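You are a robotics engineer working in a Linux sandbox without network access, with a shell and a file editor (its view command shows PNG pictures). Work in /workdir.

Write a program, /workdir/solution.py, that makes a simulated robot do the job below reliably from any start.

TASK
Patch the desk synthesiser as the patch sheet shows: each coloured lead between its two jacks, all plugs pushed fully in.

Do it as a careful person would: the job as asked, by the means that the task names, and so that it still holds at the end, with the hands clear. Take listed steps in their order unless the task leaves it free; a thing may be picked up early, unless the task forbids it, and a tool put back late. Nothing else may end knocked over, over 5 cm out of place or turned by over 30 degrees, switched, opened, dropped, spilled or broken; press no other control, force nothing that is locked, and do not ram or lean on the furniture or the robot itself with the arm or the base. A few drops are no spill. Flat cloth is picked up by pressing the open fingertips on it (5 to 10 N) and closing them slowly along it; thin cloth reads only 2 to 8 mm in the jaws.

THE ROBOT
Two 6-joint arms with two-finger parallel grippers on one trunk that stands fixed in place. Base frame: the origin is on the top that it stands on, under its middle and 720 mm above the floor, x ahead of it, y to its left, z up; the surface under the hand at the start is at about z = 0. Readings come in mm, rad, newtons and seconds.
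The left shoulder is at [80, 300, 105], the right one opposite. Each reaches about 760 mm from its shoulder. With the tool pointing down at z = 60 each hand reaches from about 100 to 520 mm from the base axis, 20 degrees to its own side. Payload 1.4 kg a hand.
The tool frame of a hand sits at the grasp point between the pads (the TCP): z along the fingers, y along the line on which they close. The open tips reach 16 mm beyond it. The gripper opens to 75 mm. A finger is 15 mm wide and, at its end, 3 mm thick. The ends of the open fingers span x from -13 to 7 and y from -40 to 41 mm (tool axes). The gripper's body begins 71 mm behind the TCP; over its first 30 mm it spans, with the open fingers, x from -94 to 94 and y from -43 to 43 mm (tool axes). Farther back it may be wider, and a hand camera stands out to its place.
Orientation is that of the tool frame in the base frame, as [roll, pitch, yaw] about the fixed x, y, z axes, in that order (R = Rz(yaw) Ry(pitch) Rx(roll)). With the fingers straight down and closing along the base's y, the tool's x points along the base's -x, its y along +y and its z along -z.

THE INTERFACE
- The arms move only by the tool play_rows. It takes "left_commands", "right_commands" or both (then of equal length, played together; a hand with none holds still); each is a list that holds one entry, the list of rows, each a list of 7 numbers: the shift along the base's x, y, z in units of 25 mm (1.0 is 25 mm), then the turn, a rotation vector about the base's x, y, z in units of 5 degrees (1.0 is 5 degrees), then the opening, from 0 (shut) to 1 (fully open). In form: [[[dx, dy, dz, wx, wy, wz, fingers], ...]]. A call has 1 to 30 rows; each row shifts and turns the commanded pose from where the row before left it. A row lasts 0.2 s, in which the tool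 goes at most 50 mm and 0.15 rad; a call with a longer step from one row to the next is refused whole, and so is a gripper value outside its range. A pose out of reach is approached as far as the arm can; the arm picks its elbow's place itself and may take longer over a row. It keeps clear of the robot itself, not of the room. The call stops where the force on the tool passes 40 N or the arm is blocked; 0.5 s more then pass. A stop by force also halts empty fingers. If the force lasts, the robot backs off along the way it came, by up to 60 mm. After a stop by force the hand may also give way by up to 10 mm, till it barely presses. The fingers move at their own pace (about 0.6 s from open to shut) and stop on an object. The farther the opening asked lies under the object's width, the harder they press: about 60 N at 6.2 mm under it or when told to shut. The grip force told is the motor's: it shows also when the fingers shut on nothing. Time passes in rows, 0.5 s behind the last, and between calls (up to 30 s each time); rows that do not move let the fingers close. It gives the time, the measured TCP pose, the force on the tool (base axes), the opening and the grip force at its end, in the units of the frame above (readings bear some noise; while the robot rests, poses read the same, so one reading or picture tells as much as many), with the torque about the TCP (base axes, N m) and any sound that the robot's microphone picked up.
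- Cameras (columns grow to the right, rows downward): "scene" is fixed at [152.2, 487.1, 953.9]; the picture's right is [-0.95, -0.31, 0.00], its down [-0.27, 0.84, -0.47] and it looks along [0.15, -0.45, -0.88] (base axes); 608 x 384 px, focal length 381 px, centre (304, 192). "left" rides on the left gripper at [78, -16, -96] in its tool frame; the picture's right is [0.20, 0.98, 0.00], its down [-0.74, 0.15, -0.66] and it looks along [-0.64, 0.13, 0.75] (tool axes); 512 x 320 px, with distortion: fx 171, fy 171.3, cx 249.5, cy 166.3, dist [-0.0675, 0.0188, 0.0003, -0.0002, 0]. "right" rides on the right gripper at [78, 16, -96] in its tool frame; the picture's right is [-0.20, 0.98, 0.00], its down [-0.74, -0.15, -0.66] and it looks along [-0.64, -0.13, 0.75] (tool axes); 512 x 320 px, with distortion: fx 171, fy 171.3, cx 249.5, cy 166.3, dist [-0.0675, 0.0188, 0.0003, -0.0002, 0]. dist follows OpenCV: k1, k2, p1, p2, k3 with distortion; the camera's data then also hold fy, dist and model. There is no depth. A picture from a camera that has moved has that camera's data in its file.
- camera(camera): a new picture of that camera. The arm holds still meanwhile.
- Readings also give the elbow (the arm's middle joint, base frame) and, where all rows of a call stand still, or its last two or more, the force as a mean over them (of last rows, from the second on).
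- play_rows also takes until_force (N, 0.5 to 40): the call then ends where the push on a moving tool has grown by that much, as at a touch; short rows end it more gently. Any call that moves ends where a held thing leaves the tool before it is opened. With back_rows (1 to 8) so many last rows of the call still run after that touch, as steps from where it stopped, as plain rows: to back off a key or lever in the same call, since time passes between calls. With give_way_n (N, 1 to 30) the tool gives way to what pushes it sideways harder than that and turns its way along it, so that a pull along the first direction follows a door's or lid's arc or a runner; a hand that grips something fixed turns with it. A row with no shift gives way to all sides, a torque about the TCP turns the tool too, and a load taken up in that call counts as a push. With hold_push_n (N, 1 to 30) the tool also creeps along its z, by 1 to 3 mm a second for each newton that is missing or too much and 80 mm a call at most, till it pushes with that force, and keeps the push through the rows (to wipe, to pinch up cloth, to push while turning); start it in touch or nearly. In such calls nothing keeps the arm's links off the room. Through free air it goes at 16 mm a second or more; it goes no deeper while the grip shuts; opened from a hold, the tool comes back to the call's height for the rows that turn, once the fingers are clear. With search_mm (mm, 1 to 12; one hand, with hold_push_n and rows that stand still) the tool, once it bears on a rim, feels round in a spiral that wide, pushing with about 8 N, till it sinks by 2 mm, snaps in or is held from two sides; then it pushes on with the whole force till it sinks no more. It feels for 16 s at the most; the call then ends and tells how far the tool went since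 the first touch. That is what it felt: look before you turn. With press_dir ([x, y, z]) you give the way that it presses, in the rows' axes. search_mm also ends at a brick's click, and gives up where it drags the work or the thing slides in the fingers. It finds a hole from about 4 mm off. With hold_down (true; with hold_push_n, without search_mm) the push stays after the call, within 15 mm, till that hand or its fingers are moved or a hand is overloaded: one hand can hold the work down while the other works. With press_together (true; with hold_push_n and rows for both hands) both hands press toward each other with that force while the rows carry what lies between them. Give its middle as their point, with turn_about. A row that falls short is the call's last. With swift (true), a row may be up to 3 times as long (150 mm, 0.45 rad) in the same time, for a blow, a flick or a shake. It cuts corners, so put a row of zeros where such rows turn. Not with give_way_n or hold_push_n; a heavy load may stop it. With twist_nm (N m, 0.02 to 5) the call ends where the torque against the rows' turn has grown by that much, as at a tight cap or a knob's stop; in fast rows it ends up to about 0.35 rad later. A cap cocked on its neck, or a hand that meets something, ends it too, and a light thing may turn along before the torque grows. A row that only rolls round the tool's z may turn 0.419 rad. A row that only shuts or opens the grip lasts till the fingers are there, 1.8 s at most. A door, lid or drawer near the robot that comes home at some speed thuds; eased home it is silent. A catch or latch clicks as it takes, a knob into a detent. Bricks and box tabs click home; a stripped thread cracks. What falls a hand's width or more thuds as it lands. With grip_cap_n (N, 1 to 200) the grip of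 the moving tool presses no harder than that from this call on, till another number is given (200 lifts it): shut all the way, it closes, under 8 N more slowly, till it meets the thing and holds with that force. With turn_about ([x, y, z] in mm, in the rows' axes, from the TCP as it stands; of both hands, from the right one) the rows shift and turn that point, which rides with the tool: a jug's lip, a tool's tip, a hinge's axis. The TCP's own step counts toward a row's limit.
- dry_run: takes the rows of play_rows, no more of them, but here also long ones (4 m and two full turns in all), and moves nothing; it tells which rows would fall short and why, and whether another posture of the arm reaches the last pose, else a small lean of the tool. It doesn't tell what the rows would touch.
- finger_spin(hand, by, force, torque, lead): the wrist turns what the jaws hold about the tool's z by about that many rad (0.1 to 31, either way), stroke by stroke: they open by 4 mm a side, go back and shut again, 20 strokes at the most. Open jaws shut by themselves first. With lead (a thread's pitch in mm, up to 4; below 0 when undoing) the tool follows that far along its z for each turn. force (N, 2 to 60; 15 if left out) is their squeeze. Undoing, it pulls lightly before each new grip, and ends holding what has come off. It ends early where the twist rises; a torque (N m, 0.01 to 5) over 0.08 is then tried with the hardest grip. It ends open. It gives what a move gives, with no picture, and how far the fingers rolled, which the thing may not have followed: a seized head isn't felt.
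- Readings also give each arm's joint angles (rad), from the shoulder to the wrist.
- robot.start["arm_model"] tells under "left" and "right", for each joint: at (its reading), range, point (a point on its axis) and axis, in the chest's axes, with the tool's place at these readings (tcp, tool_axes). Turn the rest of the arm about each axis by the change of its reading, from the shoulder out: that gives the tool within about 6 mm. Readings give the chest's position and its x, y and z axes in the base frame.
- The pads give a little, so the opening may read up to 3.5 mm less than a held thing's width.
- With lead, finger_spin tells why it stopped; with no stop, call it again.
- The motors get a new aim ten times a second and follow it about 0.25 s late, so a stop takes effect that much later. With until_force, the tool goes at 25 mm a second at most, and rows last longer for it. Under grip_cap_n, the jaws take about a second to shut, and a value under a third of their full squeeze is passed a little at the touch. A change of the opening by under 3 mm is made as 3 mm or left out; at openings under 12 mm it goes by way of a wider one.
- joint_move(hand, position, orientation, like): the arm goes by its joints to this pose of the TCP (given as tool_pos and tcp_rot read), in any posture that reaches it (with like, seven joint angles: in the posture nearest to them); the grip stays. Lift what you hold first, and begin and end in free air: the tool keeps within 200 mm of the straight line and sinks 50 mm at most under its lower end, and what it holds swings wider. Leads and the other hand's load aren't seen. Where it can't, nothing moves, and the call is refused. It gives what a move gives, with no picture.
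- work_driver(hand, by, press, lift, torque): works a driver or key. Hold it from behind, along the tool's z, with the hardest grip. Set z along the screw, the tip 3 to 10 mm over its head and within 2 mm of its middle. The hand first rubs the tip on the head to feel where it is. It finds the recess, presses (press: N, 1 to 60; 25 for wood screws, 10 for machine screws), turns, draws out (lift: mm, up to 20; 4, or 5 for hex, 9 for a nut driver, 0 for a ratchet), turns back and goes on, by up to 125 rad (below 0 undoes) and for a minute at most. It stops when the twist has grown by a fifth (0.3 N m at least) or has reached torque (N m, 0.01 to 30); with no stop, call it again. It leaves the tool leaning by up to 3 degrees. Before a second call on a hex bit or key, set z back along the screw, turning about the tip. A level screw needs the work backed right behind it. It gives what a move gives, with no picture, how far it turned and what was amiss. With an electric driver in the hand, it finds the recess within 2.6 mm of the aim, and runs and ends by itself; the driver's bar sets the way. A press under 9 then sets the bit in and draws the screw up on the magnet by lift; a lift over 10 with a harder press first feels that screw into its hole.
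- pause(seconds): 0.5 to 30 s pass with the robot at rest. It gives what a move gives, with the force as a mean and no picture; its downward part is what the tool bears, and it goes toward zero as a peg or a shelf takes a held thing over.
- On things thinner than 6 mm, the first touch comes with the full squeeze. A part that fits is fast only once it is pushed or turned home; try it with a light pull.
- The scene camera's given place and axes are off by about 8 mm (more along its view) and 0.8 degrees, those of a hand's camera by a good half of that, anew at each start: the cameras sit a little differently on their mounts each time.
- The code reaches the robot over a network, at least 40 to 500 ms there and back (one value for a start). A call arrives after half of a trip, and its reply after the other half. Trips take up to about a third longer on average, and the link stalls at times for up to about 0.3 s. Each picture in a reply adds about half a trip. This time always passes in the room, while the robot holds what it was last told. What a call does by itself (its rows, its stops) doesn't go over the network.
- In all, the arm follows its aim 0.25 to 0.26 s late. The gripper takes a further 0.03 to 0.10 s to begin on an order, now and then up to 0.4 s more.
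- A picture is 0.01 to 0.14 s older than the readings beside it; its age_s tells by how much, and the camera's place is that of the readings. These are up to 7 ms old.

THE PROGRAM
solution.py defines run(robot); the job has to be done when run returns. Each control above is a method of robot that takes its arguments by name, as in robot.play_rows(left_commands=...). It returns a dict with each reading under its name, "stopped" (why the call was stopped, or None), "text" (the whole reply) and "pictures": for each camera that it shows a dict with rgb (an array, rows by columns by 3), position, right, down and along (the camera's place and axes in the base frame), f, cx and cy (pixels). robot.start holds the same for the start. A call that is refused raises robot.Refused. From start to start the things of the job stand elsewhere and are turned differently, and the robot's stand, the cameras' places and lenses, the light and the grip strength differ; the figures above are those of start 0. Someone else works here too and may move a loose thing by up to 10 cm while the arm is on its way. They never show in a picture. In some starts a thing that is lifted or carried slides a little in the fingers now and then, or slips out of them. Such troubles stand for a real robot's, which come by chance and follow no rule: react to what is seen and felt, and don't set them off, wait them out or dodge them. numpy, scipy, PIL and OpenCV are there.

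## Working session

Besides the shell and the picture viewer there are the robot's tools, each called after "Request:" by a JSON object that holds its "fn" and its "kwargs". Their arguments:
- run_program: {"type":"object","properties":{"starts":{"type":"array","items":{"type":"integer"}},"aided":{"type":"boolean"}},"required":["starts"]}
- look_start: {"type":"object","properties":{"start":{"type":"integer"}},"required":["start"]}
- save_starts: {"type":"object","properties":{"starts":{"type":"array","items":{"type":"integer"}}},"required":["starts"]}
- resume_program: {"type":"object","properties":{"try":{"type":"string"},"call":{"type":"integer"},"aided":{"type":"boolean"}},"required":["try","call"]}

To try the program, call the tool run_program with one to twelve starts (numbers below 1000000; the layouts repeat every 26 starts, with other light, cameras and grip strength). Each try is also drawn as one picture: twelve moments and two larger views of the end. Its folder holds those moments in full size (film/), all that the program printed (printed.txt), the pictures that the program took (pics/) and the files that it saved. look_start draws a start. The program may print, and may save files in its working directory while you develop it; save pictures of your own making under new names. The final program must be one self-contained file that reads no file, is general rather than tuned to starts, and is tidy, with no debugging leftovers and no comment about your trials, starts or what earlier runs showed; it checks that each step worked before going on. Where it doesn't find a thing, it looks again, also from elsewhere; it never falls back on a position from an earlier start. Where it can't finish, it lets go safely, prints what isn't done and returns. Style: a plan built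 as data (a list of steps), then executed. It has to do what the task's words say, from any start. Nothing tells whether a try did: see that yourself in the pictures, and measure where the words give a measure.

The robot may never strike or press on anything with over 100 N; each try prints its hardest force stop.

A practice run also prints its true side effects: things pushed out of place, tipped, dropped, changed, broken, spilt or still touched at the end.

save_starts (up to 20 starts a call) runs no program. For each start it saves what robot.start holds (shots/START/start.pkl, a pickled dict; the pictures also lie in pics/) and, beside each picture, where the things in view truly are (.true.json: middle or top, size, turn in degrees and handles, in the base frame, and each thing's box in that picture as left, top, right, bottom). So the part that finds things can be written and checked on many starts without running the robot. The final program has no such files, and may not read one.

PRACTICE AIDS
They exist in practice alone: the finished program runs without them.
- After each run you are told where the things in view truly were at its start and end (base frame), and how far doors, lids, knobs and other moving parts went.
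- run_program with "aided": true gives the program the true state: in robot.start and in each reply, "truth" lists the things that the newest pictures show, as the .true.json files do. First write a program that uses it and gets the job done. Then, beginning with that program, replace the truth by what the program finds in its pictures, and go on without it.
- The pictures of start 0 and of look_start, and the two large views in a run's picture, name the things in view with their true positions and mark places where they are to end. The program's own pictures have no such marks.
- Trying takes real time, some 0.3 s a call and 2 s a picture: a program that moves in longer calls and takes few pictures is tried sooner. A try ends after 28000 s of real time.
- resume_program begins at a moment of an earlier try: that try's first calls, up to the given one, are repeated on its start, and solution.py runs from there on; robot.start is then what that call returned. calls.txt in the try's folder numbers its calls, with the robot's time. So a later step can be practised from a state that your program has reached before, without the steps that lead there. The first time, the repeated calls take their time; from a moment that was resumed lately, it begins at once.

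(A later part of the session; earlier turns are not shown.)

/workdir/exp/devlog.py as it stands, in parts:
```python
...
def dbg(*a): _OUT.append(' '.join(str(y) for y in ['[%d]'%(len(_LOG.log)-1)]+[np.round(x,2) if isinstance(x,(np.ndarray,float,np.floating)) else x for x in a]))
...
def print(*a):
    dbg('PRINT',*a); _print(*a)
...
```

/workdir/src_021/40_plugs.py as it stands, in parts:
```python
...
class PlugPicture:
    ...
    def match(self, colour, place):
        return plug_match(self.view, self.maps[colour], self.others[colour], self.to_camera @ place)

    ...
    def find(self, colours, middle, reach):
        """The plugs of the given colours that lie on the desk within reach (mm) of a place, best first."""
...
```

```bash
cd /workdir; cat > exp/brief.py <<'E'
import sys,re,glob
# per run: only steps that were not plain
for d in sorted(sum([glob.glob(f'/workdir/runs/{a}*') for a in sys.argv[1:]],[])):
    print('==',d.split('/')[-1])
    steps=[]
    for l in open(d+'/dbg.txt'):
        m=re.match(r'\[(\d+)\] (\w+) ?(.*)',l)
        if not m: continue
        i,w,rest=int(m[1]),m[2],m[3]
        if w=='STEP': steps.append([i,rest,[]]); continue
        n=[float(x) for x in re.findall(r'-?\d+\.?\d*',rest)]
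        e=steps[-1][2] if steps else []
        if w=='take': e.append('%d:take%s(%d,%d,%d)c%.1f>%s'%(i,'L' if 'left' in rest else 'R',*n[:3],n[-2] if 'None' not in rest else n[-1],rest.split()[-1]))
        if w=='drag': e.append('%d:DRAG%s(%d,%d,%d)>(%d,%d,%d)'%(i,'L' if 'left' in rest else 'R',*n[:3],*n[-4:-1]))
        if w=='lay': e.append('LAY')
        if w=='hoist': e.append('HOIST')
        if w=='stuck': e.append('miss' if n[0]<5 else 'half')
        if w=='gripped': e.append('GRIP')
        if w=='PRINT' and 'calls' not in rest: e.append('%d!%s!'%(i,rest.split(': ',1)[-1][:48].strip()))
    order=''
    for (i,name,e),nx in zip(steps,steps[1:]+[[10**4]]):
        if 'lead into' in name: order+=name[0]
        if 'lead into' in name and (len([x for x in e if x not in('miss','half')])>1 or nx[0]-i>40) or any('!' in x and 'patched' not in x for x in e): print('  ',i,name[:1]+name[name.find('into')+4:][:20],' '.join(e)[:420])
    print('   order',order)
E
python3 exp/brief.py 021
```

```text
== 021_start28
   223 o ENVELOPE OUT 225:takeR(448,-418,-39)c-0.4>9 GRIP
   258 g AMPLIFIER IN 258:takeR(335,-345,0)c2.8>10 269:takeR(338,-306,-4)c7.9>10 274:DRAGR(290,-243,-30)>(236,-239,-21) 286:takeR(240,-243,-48)c3.9>10
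   order bbyyrroogg
== 021_start31
   66 y SEQUENCER GATE 68:takeR(319,-286,-40)c0.1>1 miss miss miss
   148 b FILTER IN 150:takeL(414,297,16)c-0.3>5 miss miss miss
   239 r SEQUENCER PITCH 239:takeL(443,351,34)c-0.3>0 244:takeL(417,383,28)c-0.2>0 250:takeL(376,303,47)c-0.2>0
   295 o AMPLIFIER LEVEL 295:takeR(565,-354,1)c-0.2>11 300:takeR(568,-394,2)c-0.2>11 306:takeR(385,-296,-39)c0.2>11
   328 o ENVELOPE OUT 334:takeR(271,-247,-36)c-0.1>9 miss miss miss miss miss LAY 399:takeR(273,-217,-16)c-0.2>9
   order yybbggrroo
== 021_start33
   94 r SEQUENCER PITCH 94:takeL(322,443,-1)c2.6>4 GRIP half GRIP
   162 r OSCILLATOR PITCH 172:DRAGL(243,379,19)>(249,419,-1) 184:takeL(239,446,37)c-0.4>2
   order yyrrbbggoo
== 021_start34
   147 g AMPLIFIER IN 147:takeR(493,-298,-22)c0.3>10 miss miss miss miss miss LAY 211:takeR(295,6,72)c0.9>10 miss miss miss miss miss LAY 273:takeR(357,-155,-12)c-0.2>10
   294 g FILTER OUT 300:takeR(561,-266,-23)c1.1>7 310!the right arm fell short of [348. -61. 105.]!
   310 g FILTER OUT 314:takeR(323,-116,-175)c5.9>None 323!the right arm fell short of [ 260. -238.  105.]!
   323 g FILTER OUT 330:takeR(290,-206,104)c0.8>7 372:takeR(289,-206,104)c3.3>7 416:takeR(289,-206,104)c5.4>7
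   484 r SEQUENCER PITCH 484:takeL(497,360,1)c-0.3>0 half GRIP
   522 r OSCILLATOR PITCH 524:takeL(401,364,29)c-0.1>2 miss miss miss miss miss LAY 582:takeL(302,209,25)c-0.1>2
   order yybbggggoorr
== 021_start36
   79 b FILTER IN 81:takeL(333,393,35)c0.5>5 99!the left arm was stopped: stopped in row 18 (lef!
   99 b FILTER IN GRIP 118!the fingers found no plug in FILTER IN!
   118 b FILTER IN 121:takeL(315,131,-37)c0.3>5 132!the left arm fell short of [301. 136.  40.]!
   166 y SEQUENCER GATE 170:DRAGR(358,-256,-55)>(289,-252,-33) 184:DRAGR(279,-273,-55)>(235,-246,-48) 198:DRAGR(221,-255,-70)>(175,-242,-59) 210:takeL(153,-248,-95)c3.8>1 215!the left arm was stopped: left hand out of reach!
   215 y SEQUENCER GATE 216:takeL(152,-252,-95)c5.1>1 217!the left arm was stopped: left hand out of reach!
   217 y SEQUENCER GATE 223:DRAGL(152,-248,-95)>(110,-245,-77) 232!the left arm was stopped: left hand out of reach!
   232 r SEQUENCER PITCH 234:takeL(541,464,20)c-0.4>0 252!the left arm was stopped: stopped in row 27 (lef!
   252 r SEQUENCER PITCH 262:takeL(469,480,25)c-0.4>0 273!the left arm fell short of [368. 298.  40.]!
   273 r SEQUENCER PITCH 288:takeL(384,281,-47)c0.6>0 293:DRAGL(377,264,-39)>(324,274,-31) 305:takeL(334,263,-41)c0.3>0 316!the left arm fell short of [371. 299.  40.]!
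   316 r OSCILLATOR PITCH 318!the left arm fell short of [389. 293.  25.]!
   318 r OSCILLATOR PITCH 328:DRAGL(386,296,-11)>(332,304,-8) 340:takeL(383,277,-31)c3.8>2
   414 g AMPLIFIER IN 414:takeR(368,-226,-32)c2.9>10 416:takeR(338,-255,-31)c4.8>10 448!no green plug was found!
   448 g AMPLIFIER IN 478!no green plug was found!
   478 g AMPLIFIER IN 508!no green plug was found!
   508 g FILTER OUT 538!no green plug was found!
   538 g FILTER OUT 568!no green plug was found!
   568 g FILTER OUT 598!no green plug was found!
   609 r SEQUENCER PITCH 634:takeL(349,244,-11)c3.9>0 657:takeL(349,243,-11)c6.0>0 678!the left arm was stopped: stopped in row 18 (lef!
   678 r SEQUENCER PITCH 690:DRAGL(396,290,33)>(324,244,33) 698!the left arm fell short of [284. 216.  28.]!
   698 r SEQUENCER PITCH 710:DRAGL(389,269,30)>(316,226,30) 722!the left arm fell short of [258. 187.  30.]!
   722 y SEQUENCER GATE 739!the left arm fell short of [235. 292. 140.]!
   739 y SEQUENCER GATE 765!no yellow plug was found!
   765 y SEQUENCER GATE 769:takeL(102,-241,-104)c6.5>1 772!the left arm was stopped: left hand out of reach!
   772 b FILTER IN 774:takeL(315,108,-50)c0.5>5 miss miss miss
   820 g FILTER OUT 827:takeL(127,-239,-79)c0.6>7 831:takeL(126,-271,-72)c3.0>7 832!the left arm was stopped: left hand out of reach!
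   832 g FILTER OUT 833!the left arm was stopped: left hand out of reach!
   833 g FILTER OUT 834!the left arm was stopped: left hand out of reach!
   834 g AMPLIFIER IN 835!the left arm was stopped: left hand out of reach!
   835 g AMPLIFIER IN 836!the left arm was stopped: left hand out of reach!
   836 g AMPLIFIER IN 836:takeL(127,-239,-79)c3.1>10 837!the left arm was stopped: left hand out of reach!
   848 r SEQUENCER PITCH 861:DRAGL(374,282,50)>(374,337,3) 869!the left arm fell short of [303. 333.  25.]!
   869 r SEQUENCER PITCH 881:DRAGL(380,309,46)>(342,353,-20) 893:takeL(374,317,22)c3.8>0
   914 g AMPLIFIER IN 914:takeL(127,-239,-79)c5.1>10 916:takeL(126,-271,-72)c5.4>10 918!the left arm was stopped: left hand out of reach!
   918 g AMPLIFIER IN 919!the green plug didn't go into AMPLIFIER IN!
   919 g AMPLIFIER IN 919!the green plug didn't go into AMPLIFIER IN!
   922 car the right hand 922!green lead into AMPLIFIER IN; green lead into FI!
   order bbbbyyyyrrrrrooggggggrrryyybggggggrrggg
== 021_start38
   160 g AMPLIFIER IN 160:takeR(513,-341,15)c-0.0>10 GRIP
   order bbyyggoorr
== 021_start44
   210 g FILTER OUT 212:takeR(366,-387,-25)c-0.4>7 GRIP
   246 o AMPLIFIER LEVEL 246:takeR(317,-545,-21)c0.3>11 GRIP
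   279 o ENVELOPE OUT 281:takeR(301,-461,-53)c-0.5>9 half GRIP
   order yybbrrggoo
== 021_start46
   169 y SEQUENCER GATE 171:takeR(414,-292,-7)c-0.1>1 half GRIP
   order bbrryyoogg
== 021_start48
   182 r SEQUENCER PITCH 182:takeL(372,354,-10)c-0.3>0 187:takeL(373,391,2)c-0.3>0 195:DRAGL(304,327,49)>(255,305,44) 207:takeL(253,320,57)c0.5>0
   order bbyyggrroo
== 021_start49
   193 r SEQUENCER PITCH 193:takeL(539,194,-4)c-0.1>0 198:takeL(540,234,-3)c-0.2>0 204:takeL(341,155,43)c0.7>0 miss miss miss miss miss LAY 263:takeL(355,210,49)c0.5>0
   284 r OSCILLATOR PITCH 288:DRAGR(369,126,25)>(318,124,11) 305:takeL(363,123,22)c4.0>2 miss
   335 o AMPLIFIER LEVEL 335:takeR(510,-513,2)c-0.5>11 half GRIP
   419 r SEQUENCER PITCH 435:DRAGL(281,19,5)>(247,56,-7) 459:DRAGL(313,21,-28)>(268,53,-33) 463!the red cord doesn't lie as thought!
   463 r SEQUENCER PITCH 471:takeL(313,21,-28)c4.4>0 478:DRAGL(286,19,-12)>(327,118,-50) 490:takeL(347,108,-40)c-0.1>0
   order bbyyggrroorr
== 021_start50
   77 y SEQUENCER GATE 79:takeR(344,-245,-35)c3.6>1 85!the fingers closed to 3.0 mm, not on the yellow!
   85 y SEQUENCER GATE 106:takeR(372,-254,-39)c1.1>1 miss
   138 b OSCILLATOR RAMP 138:takeL(465,336,-4)c-0.3>3 GRIP
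   208 g AMPLIFIER IN 208:takeR(455,-285,-11)c-0.3>10 213:takeR(446,-324,-10)c-0.2>10 221:DRAGL(315,-55,-66)>(271,-25,-58) 235!the left arm fell short of [248.  13.  28.]!
   235 g AMPLIFIER IN 246:DRAGL(344,95,-69)>(300,207,-68) 256!the left arm fell short of [269. 271.  28.]!
   283 g FILTER OUT 287:DRAGL(328,145,-32)>(280,172,-32) 301:DRAGR(324,189,-5)>(287,156,26) 319:DRAGL(314,180,11)>(286,143,34) 331:takeL(307,159,8)c4.9>7
   352 r SEQUENCER PITCH 352:takeL(549,354,29)c1.5>0 HOIST
   376 r OSCILLATOR PITCH 380:DRAGL(571,311,41)>(515,399,26) 394:takeL(510,399,62)c1.3>2
   order yyybbggggrrooy
== 021_start51
   100 b OSCILLATOR RAMP 100:takeL(459,242,16)c-0.2>3 121!the left arm was stopped: stopped in row 18 (lef!
   121 b OSCILLATOR RAMP 124!the left arm fell short of [329.  47. 105.]!
   154 b FILTER IN 176:DRAGR(334,35,-14)>(291,11,-13) 186!the right arm fell short of [256.  26.  25.]!
   186 b FILTER IN 204:DRAGL(334,34,-11)>(299,133,-46) 212!the left arm fell short of [242. 198.  25.]!
   212 b FILTER IN 218:DRAGL(332,24,-20)>(290,19,-14) 230:takeR(286,-3,-21)c-0.0>5 miss miss miss miss
   312 r OSCILLATOR PITCH 314:takeL(459,331,20)c-0.3>2 LAY 336:takeL(293,110,-41)c4.5>2 LAY 362:takeL(308,86,-37)c0.1>2
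   444 g AMPLIFIER IN 444:takeR(511,-416,21)c-0.4>10 446:takeR(527,-454,21)c-0.4>10 452:takeR(323,-373,-36)c0.2>10 half
   478 g FILTER OUT 480:takeR(311,-271,-16)c3.3>7 485:DRAGR(302,-264,-16)>(250,-248,-18) 497:takeR(268,-257,-45)c-0.3>7
   order yybbbbbbrroogg
```

```bash
cd /workdir; ls; wc -l src/*.py; cat mk.sh; cat src/00_head.py src/10_geometry.py src/60_arm.py
```

```text
__pycache__
ed.py
exp
geo.py
lib.py
mk.sh
mont.py
pics
runs
shots
solution.py
src
src_014
src_017
src_018
src_020
src_020b
src_021
start0
tmp
   13 src/00_head.py
  120 src/10_geometry.py
  140 src/20_panel.py
   29 src/30_fingers.py
  247 src/40_plugs.py
   42 src/45_sheet.py
   61 src/50_chain.py
  195 src/60_arm.py
  177 src/70_bench.py
   92 src/75_insertion.py
  671 src/80_job.py
   48 src/90_run.py
 1835 total
#!/bin/bash
# dev build: mk.sh [experiment]
cd /workdir; python3 - "$@" <<'P'
import glob,sys
parts=[open(f).read().strip('\n') for f in sorted(glob.glob('src/*.py'))+sys.argv[1:]+['exp/devlog.py']]
open('solution.py','w').write('\n\n\n'.join(parts)+'\n')
P
python3 -m py_compile solution.py
"""Patches the desk synthesiser as its patch sheet shows."""

import math
from collections import Counter, namedtuple
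from functools import lru_cache
from itertools import product

import cv2
import numpy as np
from PIL import Image, ImageDraw, ImageFont
from scipy import ndimage
from scipy.optimize import least_squares, minimize
from scipy.spatial.transform import Rotation
# ---------------------------------------------------------------- geometry

def pose(rotation=None, position=(0, 0, 0)):
    """A rigid placement as a 4 x 4 matrix."""
    matrix = np.eye(4)
    if rotation is not None:
        matrix[:3, :3] = rotation
    matrix[:3, 3] = position
    return matrix


def nudge(twist):
    """The placement of a shift (mm) and a rotation vector (rad)."""
    return pose(cv2.Rodrigues(np.array(twist[3:], float))[0], twist[:3])


def twist_of(matrix):
    return np.r_[matrix[:3, 3], Rotation.from_matrix(matrix[:3, :3]).as_rotvec()]


def turn_between(first, second):
    """The rotation vector, in the outer frame, that turns one placement into the other."""
    return cv2.Rodrigues(second[:3, :3] @ first[:3, :3].T)[0].ravel()


def inverse(matrix):
    return pose(matrix[:3, :3].T, -matrix[:3, :3].T @ matrix[:3, 3])


def carry(matrix, points):
    return np.asarray(points, float) @ matrix[:3, :3].T + matrix[:3, 3]


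def unit(vector):
    return np.asarray(vector, float) / np.linalg.norm(vector, axis=-1, keepdims=True)


def apart(first, second):
    return float(np.linalg.norm(first[:3, 3] - second[:3, 3]))


def about_z(degrees):
    return Rotation.from_euler("z", degrees, degrees=True).as_matrix()


def wrap(degrees):
    return (degrees + 180) % 360 - 180


def heading_of(direction):
    return math.degrees(math.atan2(direction[1], direction[0]))


def hand_axes(heading, lean, roll=0):
    """Tool axes: fingers down, their tips leaning toward the heading, rolled about it (degrees)."""
    turn = Rotation.from_euler("ZXY", [heading, roll, -lean], degrees=True)
    return turn.as_matrix() @ np.diag([-1.0, 1.0, -1.0])


def hand_pose(x, y, z, heading, lean, roll=0):
    return pose(hand_axes(heading, lean, roll), (x, y, z))


def moved(matrix, shift):
    return pose(None, shift) @ matrix


def at_height(matrix, z):
    return moved(matrix, (0, 0, z - matrix[2, 3]))


def on_desk(matrix):
    return pose(about_z(heading_of(matrix[:3, 0])), (*matrix[:2, 3], 0))


class View:
    """A picture with its lens. Points are given in the camera's own frame."""

    def __init__(self, picture):
        self.rgb = np.ascontiguousarray(picture["rgb"], np.uint8)
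        self.size = np.array(self.rgb.shape[1::-1])
        self.focal = np.array([picture["f"], picture.get("fy", picture["f"])], float)
        self.centre = np.array([picture["cx"], picture["cy"]], float)
        self.dist = np.array(picture.get("dist", np.zeros(5)), float)
        axes = np.column_stack([picture["right"], picture["down"], picture["along"]])
        self.told = pose(Rotation.from_matrix(axes).as_matrix(), picture["position"])
        self.log_grey = np.log(cv2.cvtColor(self.rgb, cv2.COLOR_RGB2GRAY).astype(np.float32) + 8)

    def project(self, points):
        depth = np.maximum(points[..., 2], 1.0)
        x, y = np.clip(points[..., 0] / depth, -4, 4), np.clip(points[..., 1] / depth, -4, 4)
        k1, k2, p1, p2, k3 = self.dist
        r = x * x + y * y
        gain = 1 + r * (k1 + r * (k2 + r * k3))
        bent = np.stack([x * gain + 2 * p1 * x * y + p2 * (r + 2 * x * x),
                         y * gain + p1 * (r + 2 * y * y) + 2 * p2 * x * y], -1)
        return bent * self.focal + self.centre

    def rays(self, pixels):
        lens = np.array([[self.focal[0], 0, self.centre[0]], [0, self.focal[1], self.centre[1]], [0, 0, 1]])
        flat = cv2.undistortPointsIter(np.asarray(pixels, float).reshape(-1, 1, 2), lens, self.dist, None, None,
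                                       (cv2.TERM_CRITERIA_COUNT, 20, 0)).reshape(-1, 2)
        return unit(np.column_stack([flat, np.ones(len(flat))]))

    def inside(self, pixels, margin=1):
        return np.all((pixels >= margin) & (pixels <= self.size - 1 - margin), -1)

    def sample(self, image, points):
        """The image's values at a grid of points, and which of the points it shows."""
        pixels = self.project(points).astype(np.float32)
        values = cv2.remap(image, pixels, None, cv2.INTER_LINEAR, borderMode=cv2.BORDER_REPLICATE)
        return values, self.inside(pixels) & (points[..., 2] > 1)


def blur(image, sigma):
    return cv2.GaussianBlur(image, (0, 0), sigma)


def ramp(values, low, high):
    return np.clip((values - low) / (high - low), 0, 1)
# ---------------------------------------------------------------- moving an arm

class Trouble(Exception):
    """A step did not work."""


# What the readings may be off by (mm, rad).
ERROR_SPREAD = np.r_[0.012, 0.015, 0.015, 0.05, 0.05, 0.05,  # each joint's zero
                     [0.004] * 3, [0.01] * 3,                # its sag per N m
                     4, 4, 7, [0.008] * 3,                   # the camera's place on the hand
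                     10, 4, 3, 0.008, 0.015, 0.001,          # the arm's foot
                     3, 2, 3]                                # the hand's place on the wrist

Sighting = namedtuple("Sighting", "view joints camera")


class Arm:
    """One arm with its hand and camera. Poses are true poses, as far as the calibration knows them."""

    def __init__(self, robot, side):
        start = robot.start
        self.robot, self.side = robot, side
        self.outward = 1 if side == "left" else -1
        self.chain = Chain(start["arm_model"][side], pose(np.array(start["chest axes"]).T, start["chest position"]))
        self.errors = np.zeros(len(ERROR_SPREAD))
        self.tips, self.fits = [], []
        self.take(start)
        self.aim, self.slack = self.reading, np.eye(4)
        self.fingers = min(self.opening, FULL_OPENING)
        self.told_mount = inverse(self.reading) @ View(start["pictures"][side]).told

    def take(self, reply):
        side = self.side
        self.reading = pose(Rotation.from_euler("xyz", reply[f"{side}_tcp_rot"]).as_matrix(), reply[f"{side}_tool_pos"])
        self.joints = self.joints_at(self.reading, np.array(reply[f"{side}_joint angles"])[self.chain.used])
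        self.opening, self.clock = reply[f"{side}_opening"], reply["clock"]
        self.force = np.array(reply[f"{side}_wrist_force"], float)

    def joints_at(self, reading, guess):
        joints = self.chain.solve(reading, guess)
        return guess if joints is None else joints

    def joint_errors(self, joints):
        return self.errors[:6] + self.errors[6:12] * self.chain.weight(joints)

    def true_pose(self, joints):
        return self.foot @ self.chain.forward(joints + self.joint_errors(joints)) @ pose(None, self.errors[24:])

    @property
    def foot(self):
        return pose(None, self.chain.points[0]) @ nudge(self.errors[18:24]) @ pose(None, -self.chain.points[0])

    @property
    def mount(self):
        return self.told_mount @ nudge(self.errors[12:18])

    @property
    def holds_plug(self):
        return 9 < self.opening < 13

    @property
    def tool(self):
        return self.true_pose(self.joints)

    def joints_for(self, goal):
        """The joint readings at which the tool truly has the given pose, or None."""
        guess = self.chain.rest.copy()
        bearing = heading_of(carry(goal, (0, 0, -130)) - self.chain.points[0])
        guess[0], guess[5] = math.radians(-bearing), math.radians(wrap(bearing + 90 - heading_of(goal[:3, 1])))
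        joints = self.chain.solve(inverse(self.foot) @ goal @ pose(None, -self.errors[24:]), guess)
        return None if joints is None else joints - self.joint_errors(joints - self.joint_errors(joints))

    def reaches(self, *goals):
        """Whether the poses leave room in the joints, and between the hand and the arm's own foot or the trunk."""
        shoulder = self.chain.points[0]
        for goal in goals:
            camera, tcp = carry(goal, [self.told_mount[:3, 3], (0, 0, 0)])
            at_foot = any(point[2] < shoulder[2] + above and math.dist(point[:2], shoulder[:2]) < gap
                          for point, above, gap in ((camera, 135, 104), (tcp, 40, 122)))
            if at_foot or math.hypot(*camera[:2]) < 110 or self.chain.room(self.joints_for(goal)) < 0.1:
                return False
        return True

    def reading_for(self, goal):
        joints = self.joints_for(goal)
        if self.chain.room(joints) < 0:
            raise Trouble(f"the {self.side} hand can't reach {np.round(goal[:3, 3])}")
        return self.chain.forward(joints)

    def play(self, aims):
        """Leads the commanded pose through the given ones, a row each. Gives the sounds heard."""
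        heard = ""
        for first in range(0, len(aims), 30):
            path = [self.aim] + aims[first:first + 30]
            rows = [[*((aim[:3, 3] - last[:3, 3]) / 25).tolist(), *(np.degrees(turn_between(last, aim)) / 5).tolist(),
                     float(self.fingers / FULL_OPENING)] for last, aim in zip(path, path[1:])]
            try:
                reply = self.robot.play_rows(**{f"{self.side}_commands": [rows]})
            except self.robot.Refused as refusal:
                raise Trouble(f"a move of the {self.side} arm was refused: {refusal}") from refusal
            self.take(reply)
            stop = reply["stopped"] or next((key for key in reply if "out of reach" in key), None)
            if stop:
                self.aim = self.reading
                raise Trouble(f"the {self.side} arm was stopped: {stop}")
            self.aim = path[-1]
            heard += str(reply.get("heard") or "")
        return heard

    def lead_through(self, aims, step):
        """Plays straight stretches from aim to aim, at the given length (mm) a row."""
        path = [self.aim]
        for aim in aims:
            last = path[-1]
            shift, turn = aim[:3, 3] - last[:3, 3], turn_between(last, aim)
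            count = max(1, math.ceil(np.linalg.norm(shift) / step), math.ceil(np.linalg.norm(turn) / 0.12))
            path += [pose(cv2.Rodrigues(turn * part)[0] @ last[:3, :3], last[:3, 3] + shift * part)
                     for part in np.arange(1, count + 1) / count]
        return self.play(path[1:] + path[-1:] * 2)

    def travel(self, *goals, step=35):
        """Goes through free air by way of the given poses. Wide turns go the way round that the joints allow."""
        aims, joints = [self.aim], self.joints
        for goal in goals:
            aim, joints, before = self.reading_for(goal), self.joints_for(goal), joints
            if np.linalg.norm(turn_between(aims[-1], aim)) > 1.2:
                aims.append(pose(self.chain.forward((before + joints) / 2)[:3, :3], (aims[-1] + aim)[:3, 3] / 2))
            aims.append(aim)
        self.lead_through(aims[1:], step)
        if apart(self.aim, self.reading) > 22:
            self.relax()
            raise Trouble(f"the {self.side} arm fell short of {np.round(goals[-1][:3, 3])}")

    def relax(self):
        """Takes the command back to where the hand is, so that it presses on nothing."""
        if apart(self.aim, self.reading) > 15:
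            self.lead_through([self.reading], 10)
        if apart(self.aim, self.reading) > 15:
            self.aim = self.reading

    def shift(self, goal, step=8):
        """Moves the command by what the tool lacks to the goal."""
        self.lead_through([self.reading_for(goal) @ inverse(self.reading) @ self.aim], step)

    def pressing(self, goal, force, at):
        """The command, beyond the goal, at which the soft joints rest at the goal and put a force through a point."""
        joints = self.joints_for(goal)
        if joints is None:
            raise Trouble(f"the {self.side} hand can't press there")
        return self.chain.forward(joints + self.chain.torques(joints, force, at) / JOINT_STIFFNESS) @ self.slack

    def note_slack(self):
        """Remembers how far the hand rests from its command, so that pressing starts without a jump."""
        self.slack = inverse(self.reading) @ self.aim

    def grip(self, opening):
        self.fingers = opening
        self.play([self.aim] * 2)

    def look(self):
        view = View(self.robot.camera(camera=self.side)["pictures"][self.side])
        return Sighting(view, self.joints, self.tool @ self.mount)


def calibrate(arms, panel):
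    """Fits the arms' errors to their views of the panel and of their fingertips.

    Gives the panel's pose and the largest misfit of a view (in units of its expected scatter).
    """
    scatter = np.diag(np.repeat([0.7, 0.004], 3) ** 2)
    views = [(arm, joints, inverse(fit.camera),
              np.linalg.inv(np.linalg.cholesky(np.linalg.inv(fit.information + np.eye(6) * 1e-4) + scatter)))
             for arm in arms for joints, fit in arm.fits]
    spread = np.r_[100, 100, 0.3, np.tile(ERROR_SPREAD, len(arms))]

    def placed(values):
        return panel @ nudge([values[0], values[1], 0, 0, 0, values[2]])

    def misfit(scaled):
        values = scaled * spread
        for arm, errors in zip(arms, np.split(values[3:], len(arms))):
            arm.errors = errors
        to_panel = inverse(placed(values))
        parts = [whiten @ twist_of(seen @ to_panel @ arm.true_pose(joints) @ arm.mount)
                 for arm, joints, seen, whiten in views]
        for arm in arms:
            for view, point, pixel in arm.tips:
                off = (view.project(carry(inverse(arm.mount), point)) - pixel) / 0.4
                parts.append(off / (1 + off @ off / 9) ** 0.4)
        return np.concatenate(parts + [scaled])

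    best = least_squares(misfit, np.r_[0, 0, 0, np.concatenate([arm.errors for arm in arms])] / spread,
                         method="lm", ftol=1e-3).x
    worst = np.linalg.norm(misfit(best)[:6 * len(views)].reshape(-1, 6), axis=1).max(initial=0)
    return placed(best * spread), worst
```

```bash
cd /workdir; cat src/70_bench.py src/90_run.py
```

```text
# ---------------------------------------------------------------- getting to know the bench

@lru_cache(None)
def hand_points(opening):
    """Points on and between the fingers, on the gripper's body and on the camera (tool frame)."""
    fingers = [(x, side * (opening / 2 + 3 + 9 * part), 16 - 76 * part) for part in np.linspace(0, 1, 7)
               for x in np.linspace(-4 - 46 * part, 7 + 20 * part, 3) for side in (1, 0, -1)]
    body = [(x, y, z) for x in (-70, -20, 30) for y in (-43, 0, 43) for z in (-64, -105)]
    camera = [(x, y, -100) for x in (60, 92) for y in (-26, 0, 26)]
    return np.array(fingers + body + camera)


def box_distance(points, low, high):
    beyond = np.maximum(np.array(low) - points, points - np.array(high))
    return np.linalg.norm(np.maximum(beyond, 0), axis=-1) + np.minimum(beyond.max(-1), 0)


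def way_aside(arm):
    return [hand_pose(x, arm.outward * y, z, arm.outward * heading, 35)
            for x, y, z, heading in ((320, 330, 200, 0), (280, 470, 260, 40), (170, 550, 300, 70))]


class Bench:
    """The two arms, where the synthesiser and the sheet stand, and what the sheet asks for."""

    def __init__(self, robot):
        self.arms = [Arm(robot, side) for side in ("left", "right")]
        self.panel = pose(None, (335, 0, 0))
        self.sheet = None
        self.patch = {}
        self.seated = {}    # jack: the colour thought to be in it
        self.high_views = []
        self.busy = None

    def case_distance(self, points):
        return box_distance(carry(inverse(self.panel), points), (-2, -CASE_HALF_WIDTH, -50),
                            (CASE_DEPTH, CASE_HALF_WIDTH, CASE_HEIGHT))

    def sideways(self, place):
        """How far (mm) a place is to either side of the panel's middle."""
        return abs(carry(inverse(self.panel), place[:3, 3])[1])

    def room_at(self, points):
        """How far (mm) the points stay from the synthesiser and the sheet."""
        sheet = usual_sheet(self.panel) if self.sheet is None else self.sheet
        return min(self.case_distance(points).min(),
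                   box_distance(carry(inverse(sheet), points), (-5, -215, -220), (150, 215, 115)).min())

    def clearance(self, tool, opening):
        """How far (mm) the hand stays from the synthesiser, the plugs in it and the sheet."""
        points = carry(tool, hand_points(opening))
        local = carry(inverse(self.panel), points)
        return min([self.room_at(points)]
                   + [box_distance(local - jack_point(jack), (-35, -5, -50), (0, 5, 6)).min() for jack in self.seated])

    def rise(self, arm, height):
        """Lifts the hand. It turns and draws toward the middle of its reach only as far as the joints need."""
        tool = arm.tool
        if tool[2, 3] < height - 10:
            heading = heading_of(tool[:3, 1]) - 90
            turned = [at_height(tool, height)] + [hand_pose(*tool[:2, 3], height, heading * part, 28) for part in (1, 0.5, 0)]
            inward = unit((340 - tool[0, 3], arm.outward * 300 - tool[1, 3], 0))
            choices = [moved(choice, pull * inward) for pull in (0, 20, 50, 120) for choice in turned]
            arm.travel(next((choice for choice in choices if arm.reaches(choice)), choices[-1]))

    def park(self, arm):
        """Swings an arm aside, so far that the other hand has room beside its foot."""
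        if apart(arm.tool, way_aside(arm)[-1]) > 40:
            self.rise(arm, 130)
            arm.travel(*way_aside(arm))

    def use(self, arm):
        """Gets the other arm out of the way, and this one out of its parking place."""
        self.park(next(other for other in self.arms if other is not arm))
        if apart(arm.tool, way_aside(arm)[-1]) < 40:
            arm.travel(*way_aside(arm)[-2::-1])
        self.busy = arm

    def measure_fingers(self, arm):
        """Looks at the fingertips against the wall, which tells how the camera sits on the hand."""
        self.use(arm)
        for opening, y, z, heading in ((75, 260, 290, -5), (45, 190, 290, -10), (75, 300, 330, 0), (60, 200, 340, 10)):
            arm.fingers = opening
            arm.travel(hand_pose(390, arm.outward * y, z, arm.outward * heading, 76))
            sighting = arm.look()
            note('tips',opening=arm.opening)
            self.high_views.append((arm, sighting))
            for side in (1, -1):
                pixel = find_fingertip(sighting.view, arm.told_mount, side, arm.opening)
                if pixel is not None:
                    arm.tips.append((sighting.view, fingertip(side, arm.opening), pixel))
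            if len(arm.tips) >= 4:
                return
        raise Trouble(f"the {arm.side} fingertips don't show")

    def find_panel(self, arm):
        """Searches for the panel from well above and before it. Gives the sighting and the fit."""
        for x, y, heading in ((240, 110, 0), (220, 20, 0), (270, 170, -15), (190, 110, 0)):
            arm.travel(hand_pose(x, arm.outward * y, 140, arm.outward * heading, 45))
            sighting = arm.look()
            fit = search_print(PANEL, sighting.view, sighting.camera, self.panel, 120, 20, 9)
            if fit:
                return sighting, fit
        raise Trouble("the synthesiser's panel wasn't found")

    def measure_arm(self, arm):
        """Looks at the panel from several sides and learns from that how the arm's readings are off."""
        self.use(arm)
        arm.fingers, arm.fits, out = 30, [], arm.outward
        sighting, fit = self.find_panel(arm)
        views = [(-60, out * 150, 90, 0, 28), (-70, out * 220, 110, -out * 30, 28), (-70, out * 60, 110, out * 22, 22),
                 (-60, -out * 30, 80, 0, 35), (-100, out * 100, 110, 0, 40), (-50, out * 90, 120, -out * 15, 30)]
        while True:
            if fit:
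                arm.fits.append((sighting.joints, fit))
                note('cal',fit=tuple(fit))
                self.panel, misfit = calibrate(self.arms, self.panel)
                dbg(arm.side,'cal',fit.support,misfit,twist_of(self.panel)*[1,1,1,57.3,57.3,57.3])
                if misfit > 7:
                    raise Trouble("the views of the panel disagree")
            goals = [self.panel @ hand_pose(*view) for view in views]
            usable = [index for index, goal in enumerate(goals) if arm.reaches(goal)]
            if len(arm.fits) == 5 or not usable:
                break
            arm.travel(goals[usable[0]])
            del views[usable[0]]
            sighting = arm.look()
            fit = search_print(PANEL, sighting.view, sighting.camera, self.panel, 16, 4, 3)
        if len(arm.fits) < 3:
            raise Trouble(f"the {arm.side} camera saw the panel too seldom")

    def read_sheet(self):
        """Reads the diagram from the views taken so far, then from more places until they agree."""
        readings = []
        places = [(arm, hand_pose(x, arm.outward * y, z, -arm.outward * heading, 70))
                  for x, y, z, heading in ((20, 150, 290, 12), (0, 30, 300, 0), (60, 240, 300, 30), (-50, 100, 250, 5))
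                  for arm in self.arms]
        views = list(self.high_views)
        while views or places:
            if views:
                arm, sighting = views.pop(0)
            else:
                arm, place = places.pop(0)
                if not arm.reaches(self.panel @ place):
                    continue
                self.use(arm)
                self.rise(arm, 150)
                arm.travel(self.panel @ place)
                sighting = arm.look()
            camera = arm.true_pose(sighting.joints) @ arm.mount
            if self.sheet is None:
                fit = search_print(SHEET, sighting.view, camera, usual_sheet(self.panel), 130, 12, 0)
            else:
                fit = search_print(SHEET, sighting.view, camera, self.sheet, 12, 0, 0)
            self.sheet = camera @ inverse(fit.camera) if fit else None
            if fit:
                readings.append(read_diagram(sighting.view, fit.camera))
                dbg('sheet',fit.support,''.join((x or '?')[0] for x in readings[-1]))
                self.patch = agreed_patch(readings)
                if self.patch:
                    return
        raise Trouble("the patch sheet couldn't be read")

    def sight_panel(self, arm):
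        """A picture and the panel's pose as this hand sees it from here. Follows a synthesiser that was moved."""
        sighting = arm.look()
        for reach, turn, least_support in ((5, 0, 0.28), (25, 8, 0.28), (120, 20, 0.3), (5, 0, 0.15)):
            fit = search_print(PANEL, sighting.view, sighting.camera, self.panel, reach, turn, 0, least_support)
            if fit:
                seen = sighting.camera @ inverse(fit.camera)
                note('panel',fit=tuple(fit),camera=sighting.camera)
                if fit.support<0.33 or reach>5: dbg('panel weak',fit.support,reach)
                if apart(seen, self.panel) > 10 or np.linalg.norm(turn_between(seen, self.panel)) > 0.05:
                    dbg('panel moved',twist_of(inverse(self.panel)@seen),fit.support)
                    self.panel = on_desk(seen)
                return sighting, seen
        raise Trouble("the panel doesn't show")
# ---------------------------------------------------------------- the plan

Step = namedtuple("Step", "name action arguments")


def preparing_plan(job):
    plan = [Step(f"park the {arm.side} arm", job.park, (arm,)) for arm in job.arms]
    for arm in job.arms:
        plan += [Step(f"measure the {arm.side} fingers", job.measure_fingers, (arm,)),
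                 Step(f"measure the {arm.side} arm", job.measure_arm, (arm,))]
    return plan + [Step("read the sheet", job.read_sheet, ()), Step("look over the desk", job.survey, ())]


def patching_plan(job):
    """A step for each plug that isn't home yet."""
    return [Step(f"{colour} lead into {JACK_NAMES[jack]}", job.connect, (colour, jack))
            for colour, jack in job.connections()]


def attempt(job, step, tries=3):
    """Carries out a step, letting go and beginning anew after a trouble. Tells whether it worked."""
    for count in range(tries):
        try:
            dbg('STEP',step.name)
            if job.troubled:
                job.let_go()
            step.action(*step.arguments)
            return True
        except Trouble as trouble:
            print(f"{step.name}: {trouble}")
            job.troubled = True
    return False


def run(robot):
    job = Job(robot)
    undone = next(([step] for step in preparing_plan(job) if not attempt(job, step)), [])
    if not undone:
        for _ in range(3):
            for step in patching_plan(job) + [Step("check all plugs", job.check_all, ())]:
                if not job.late:
                    attempt(job, step)
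            undone = patching_plan(job)
            if not undone:
                break
    for arm in job.arms:
        attempt(job, Step(f"clear the {arm.side} hand", job.park, (arm,)))
    print("Not done: " + "; ".join(step.name for step in undone) if undone else "The synthesiser is patched.")
```

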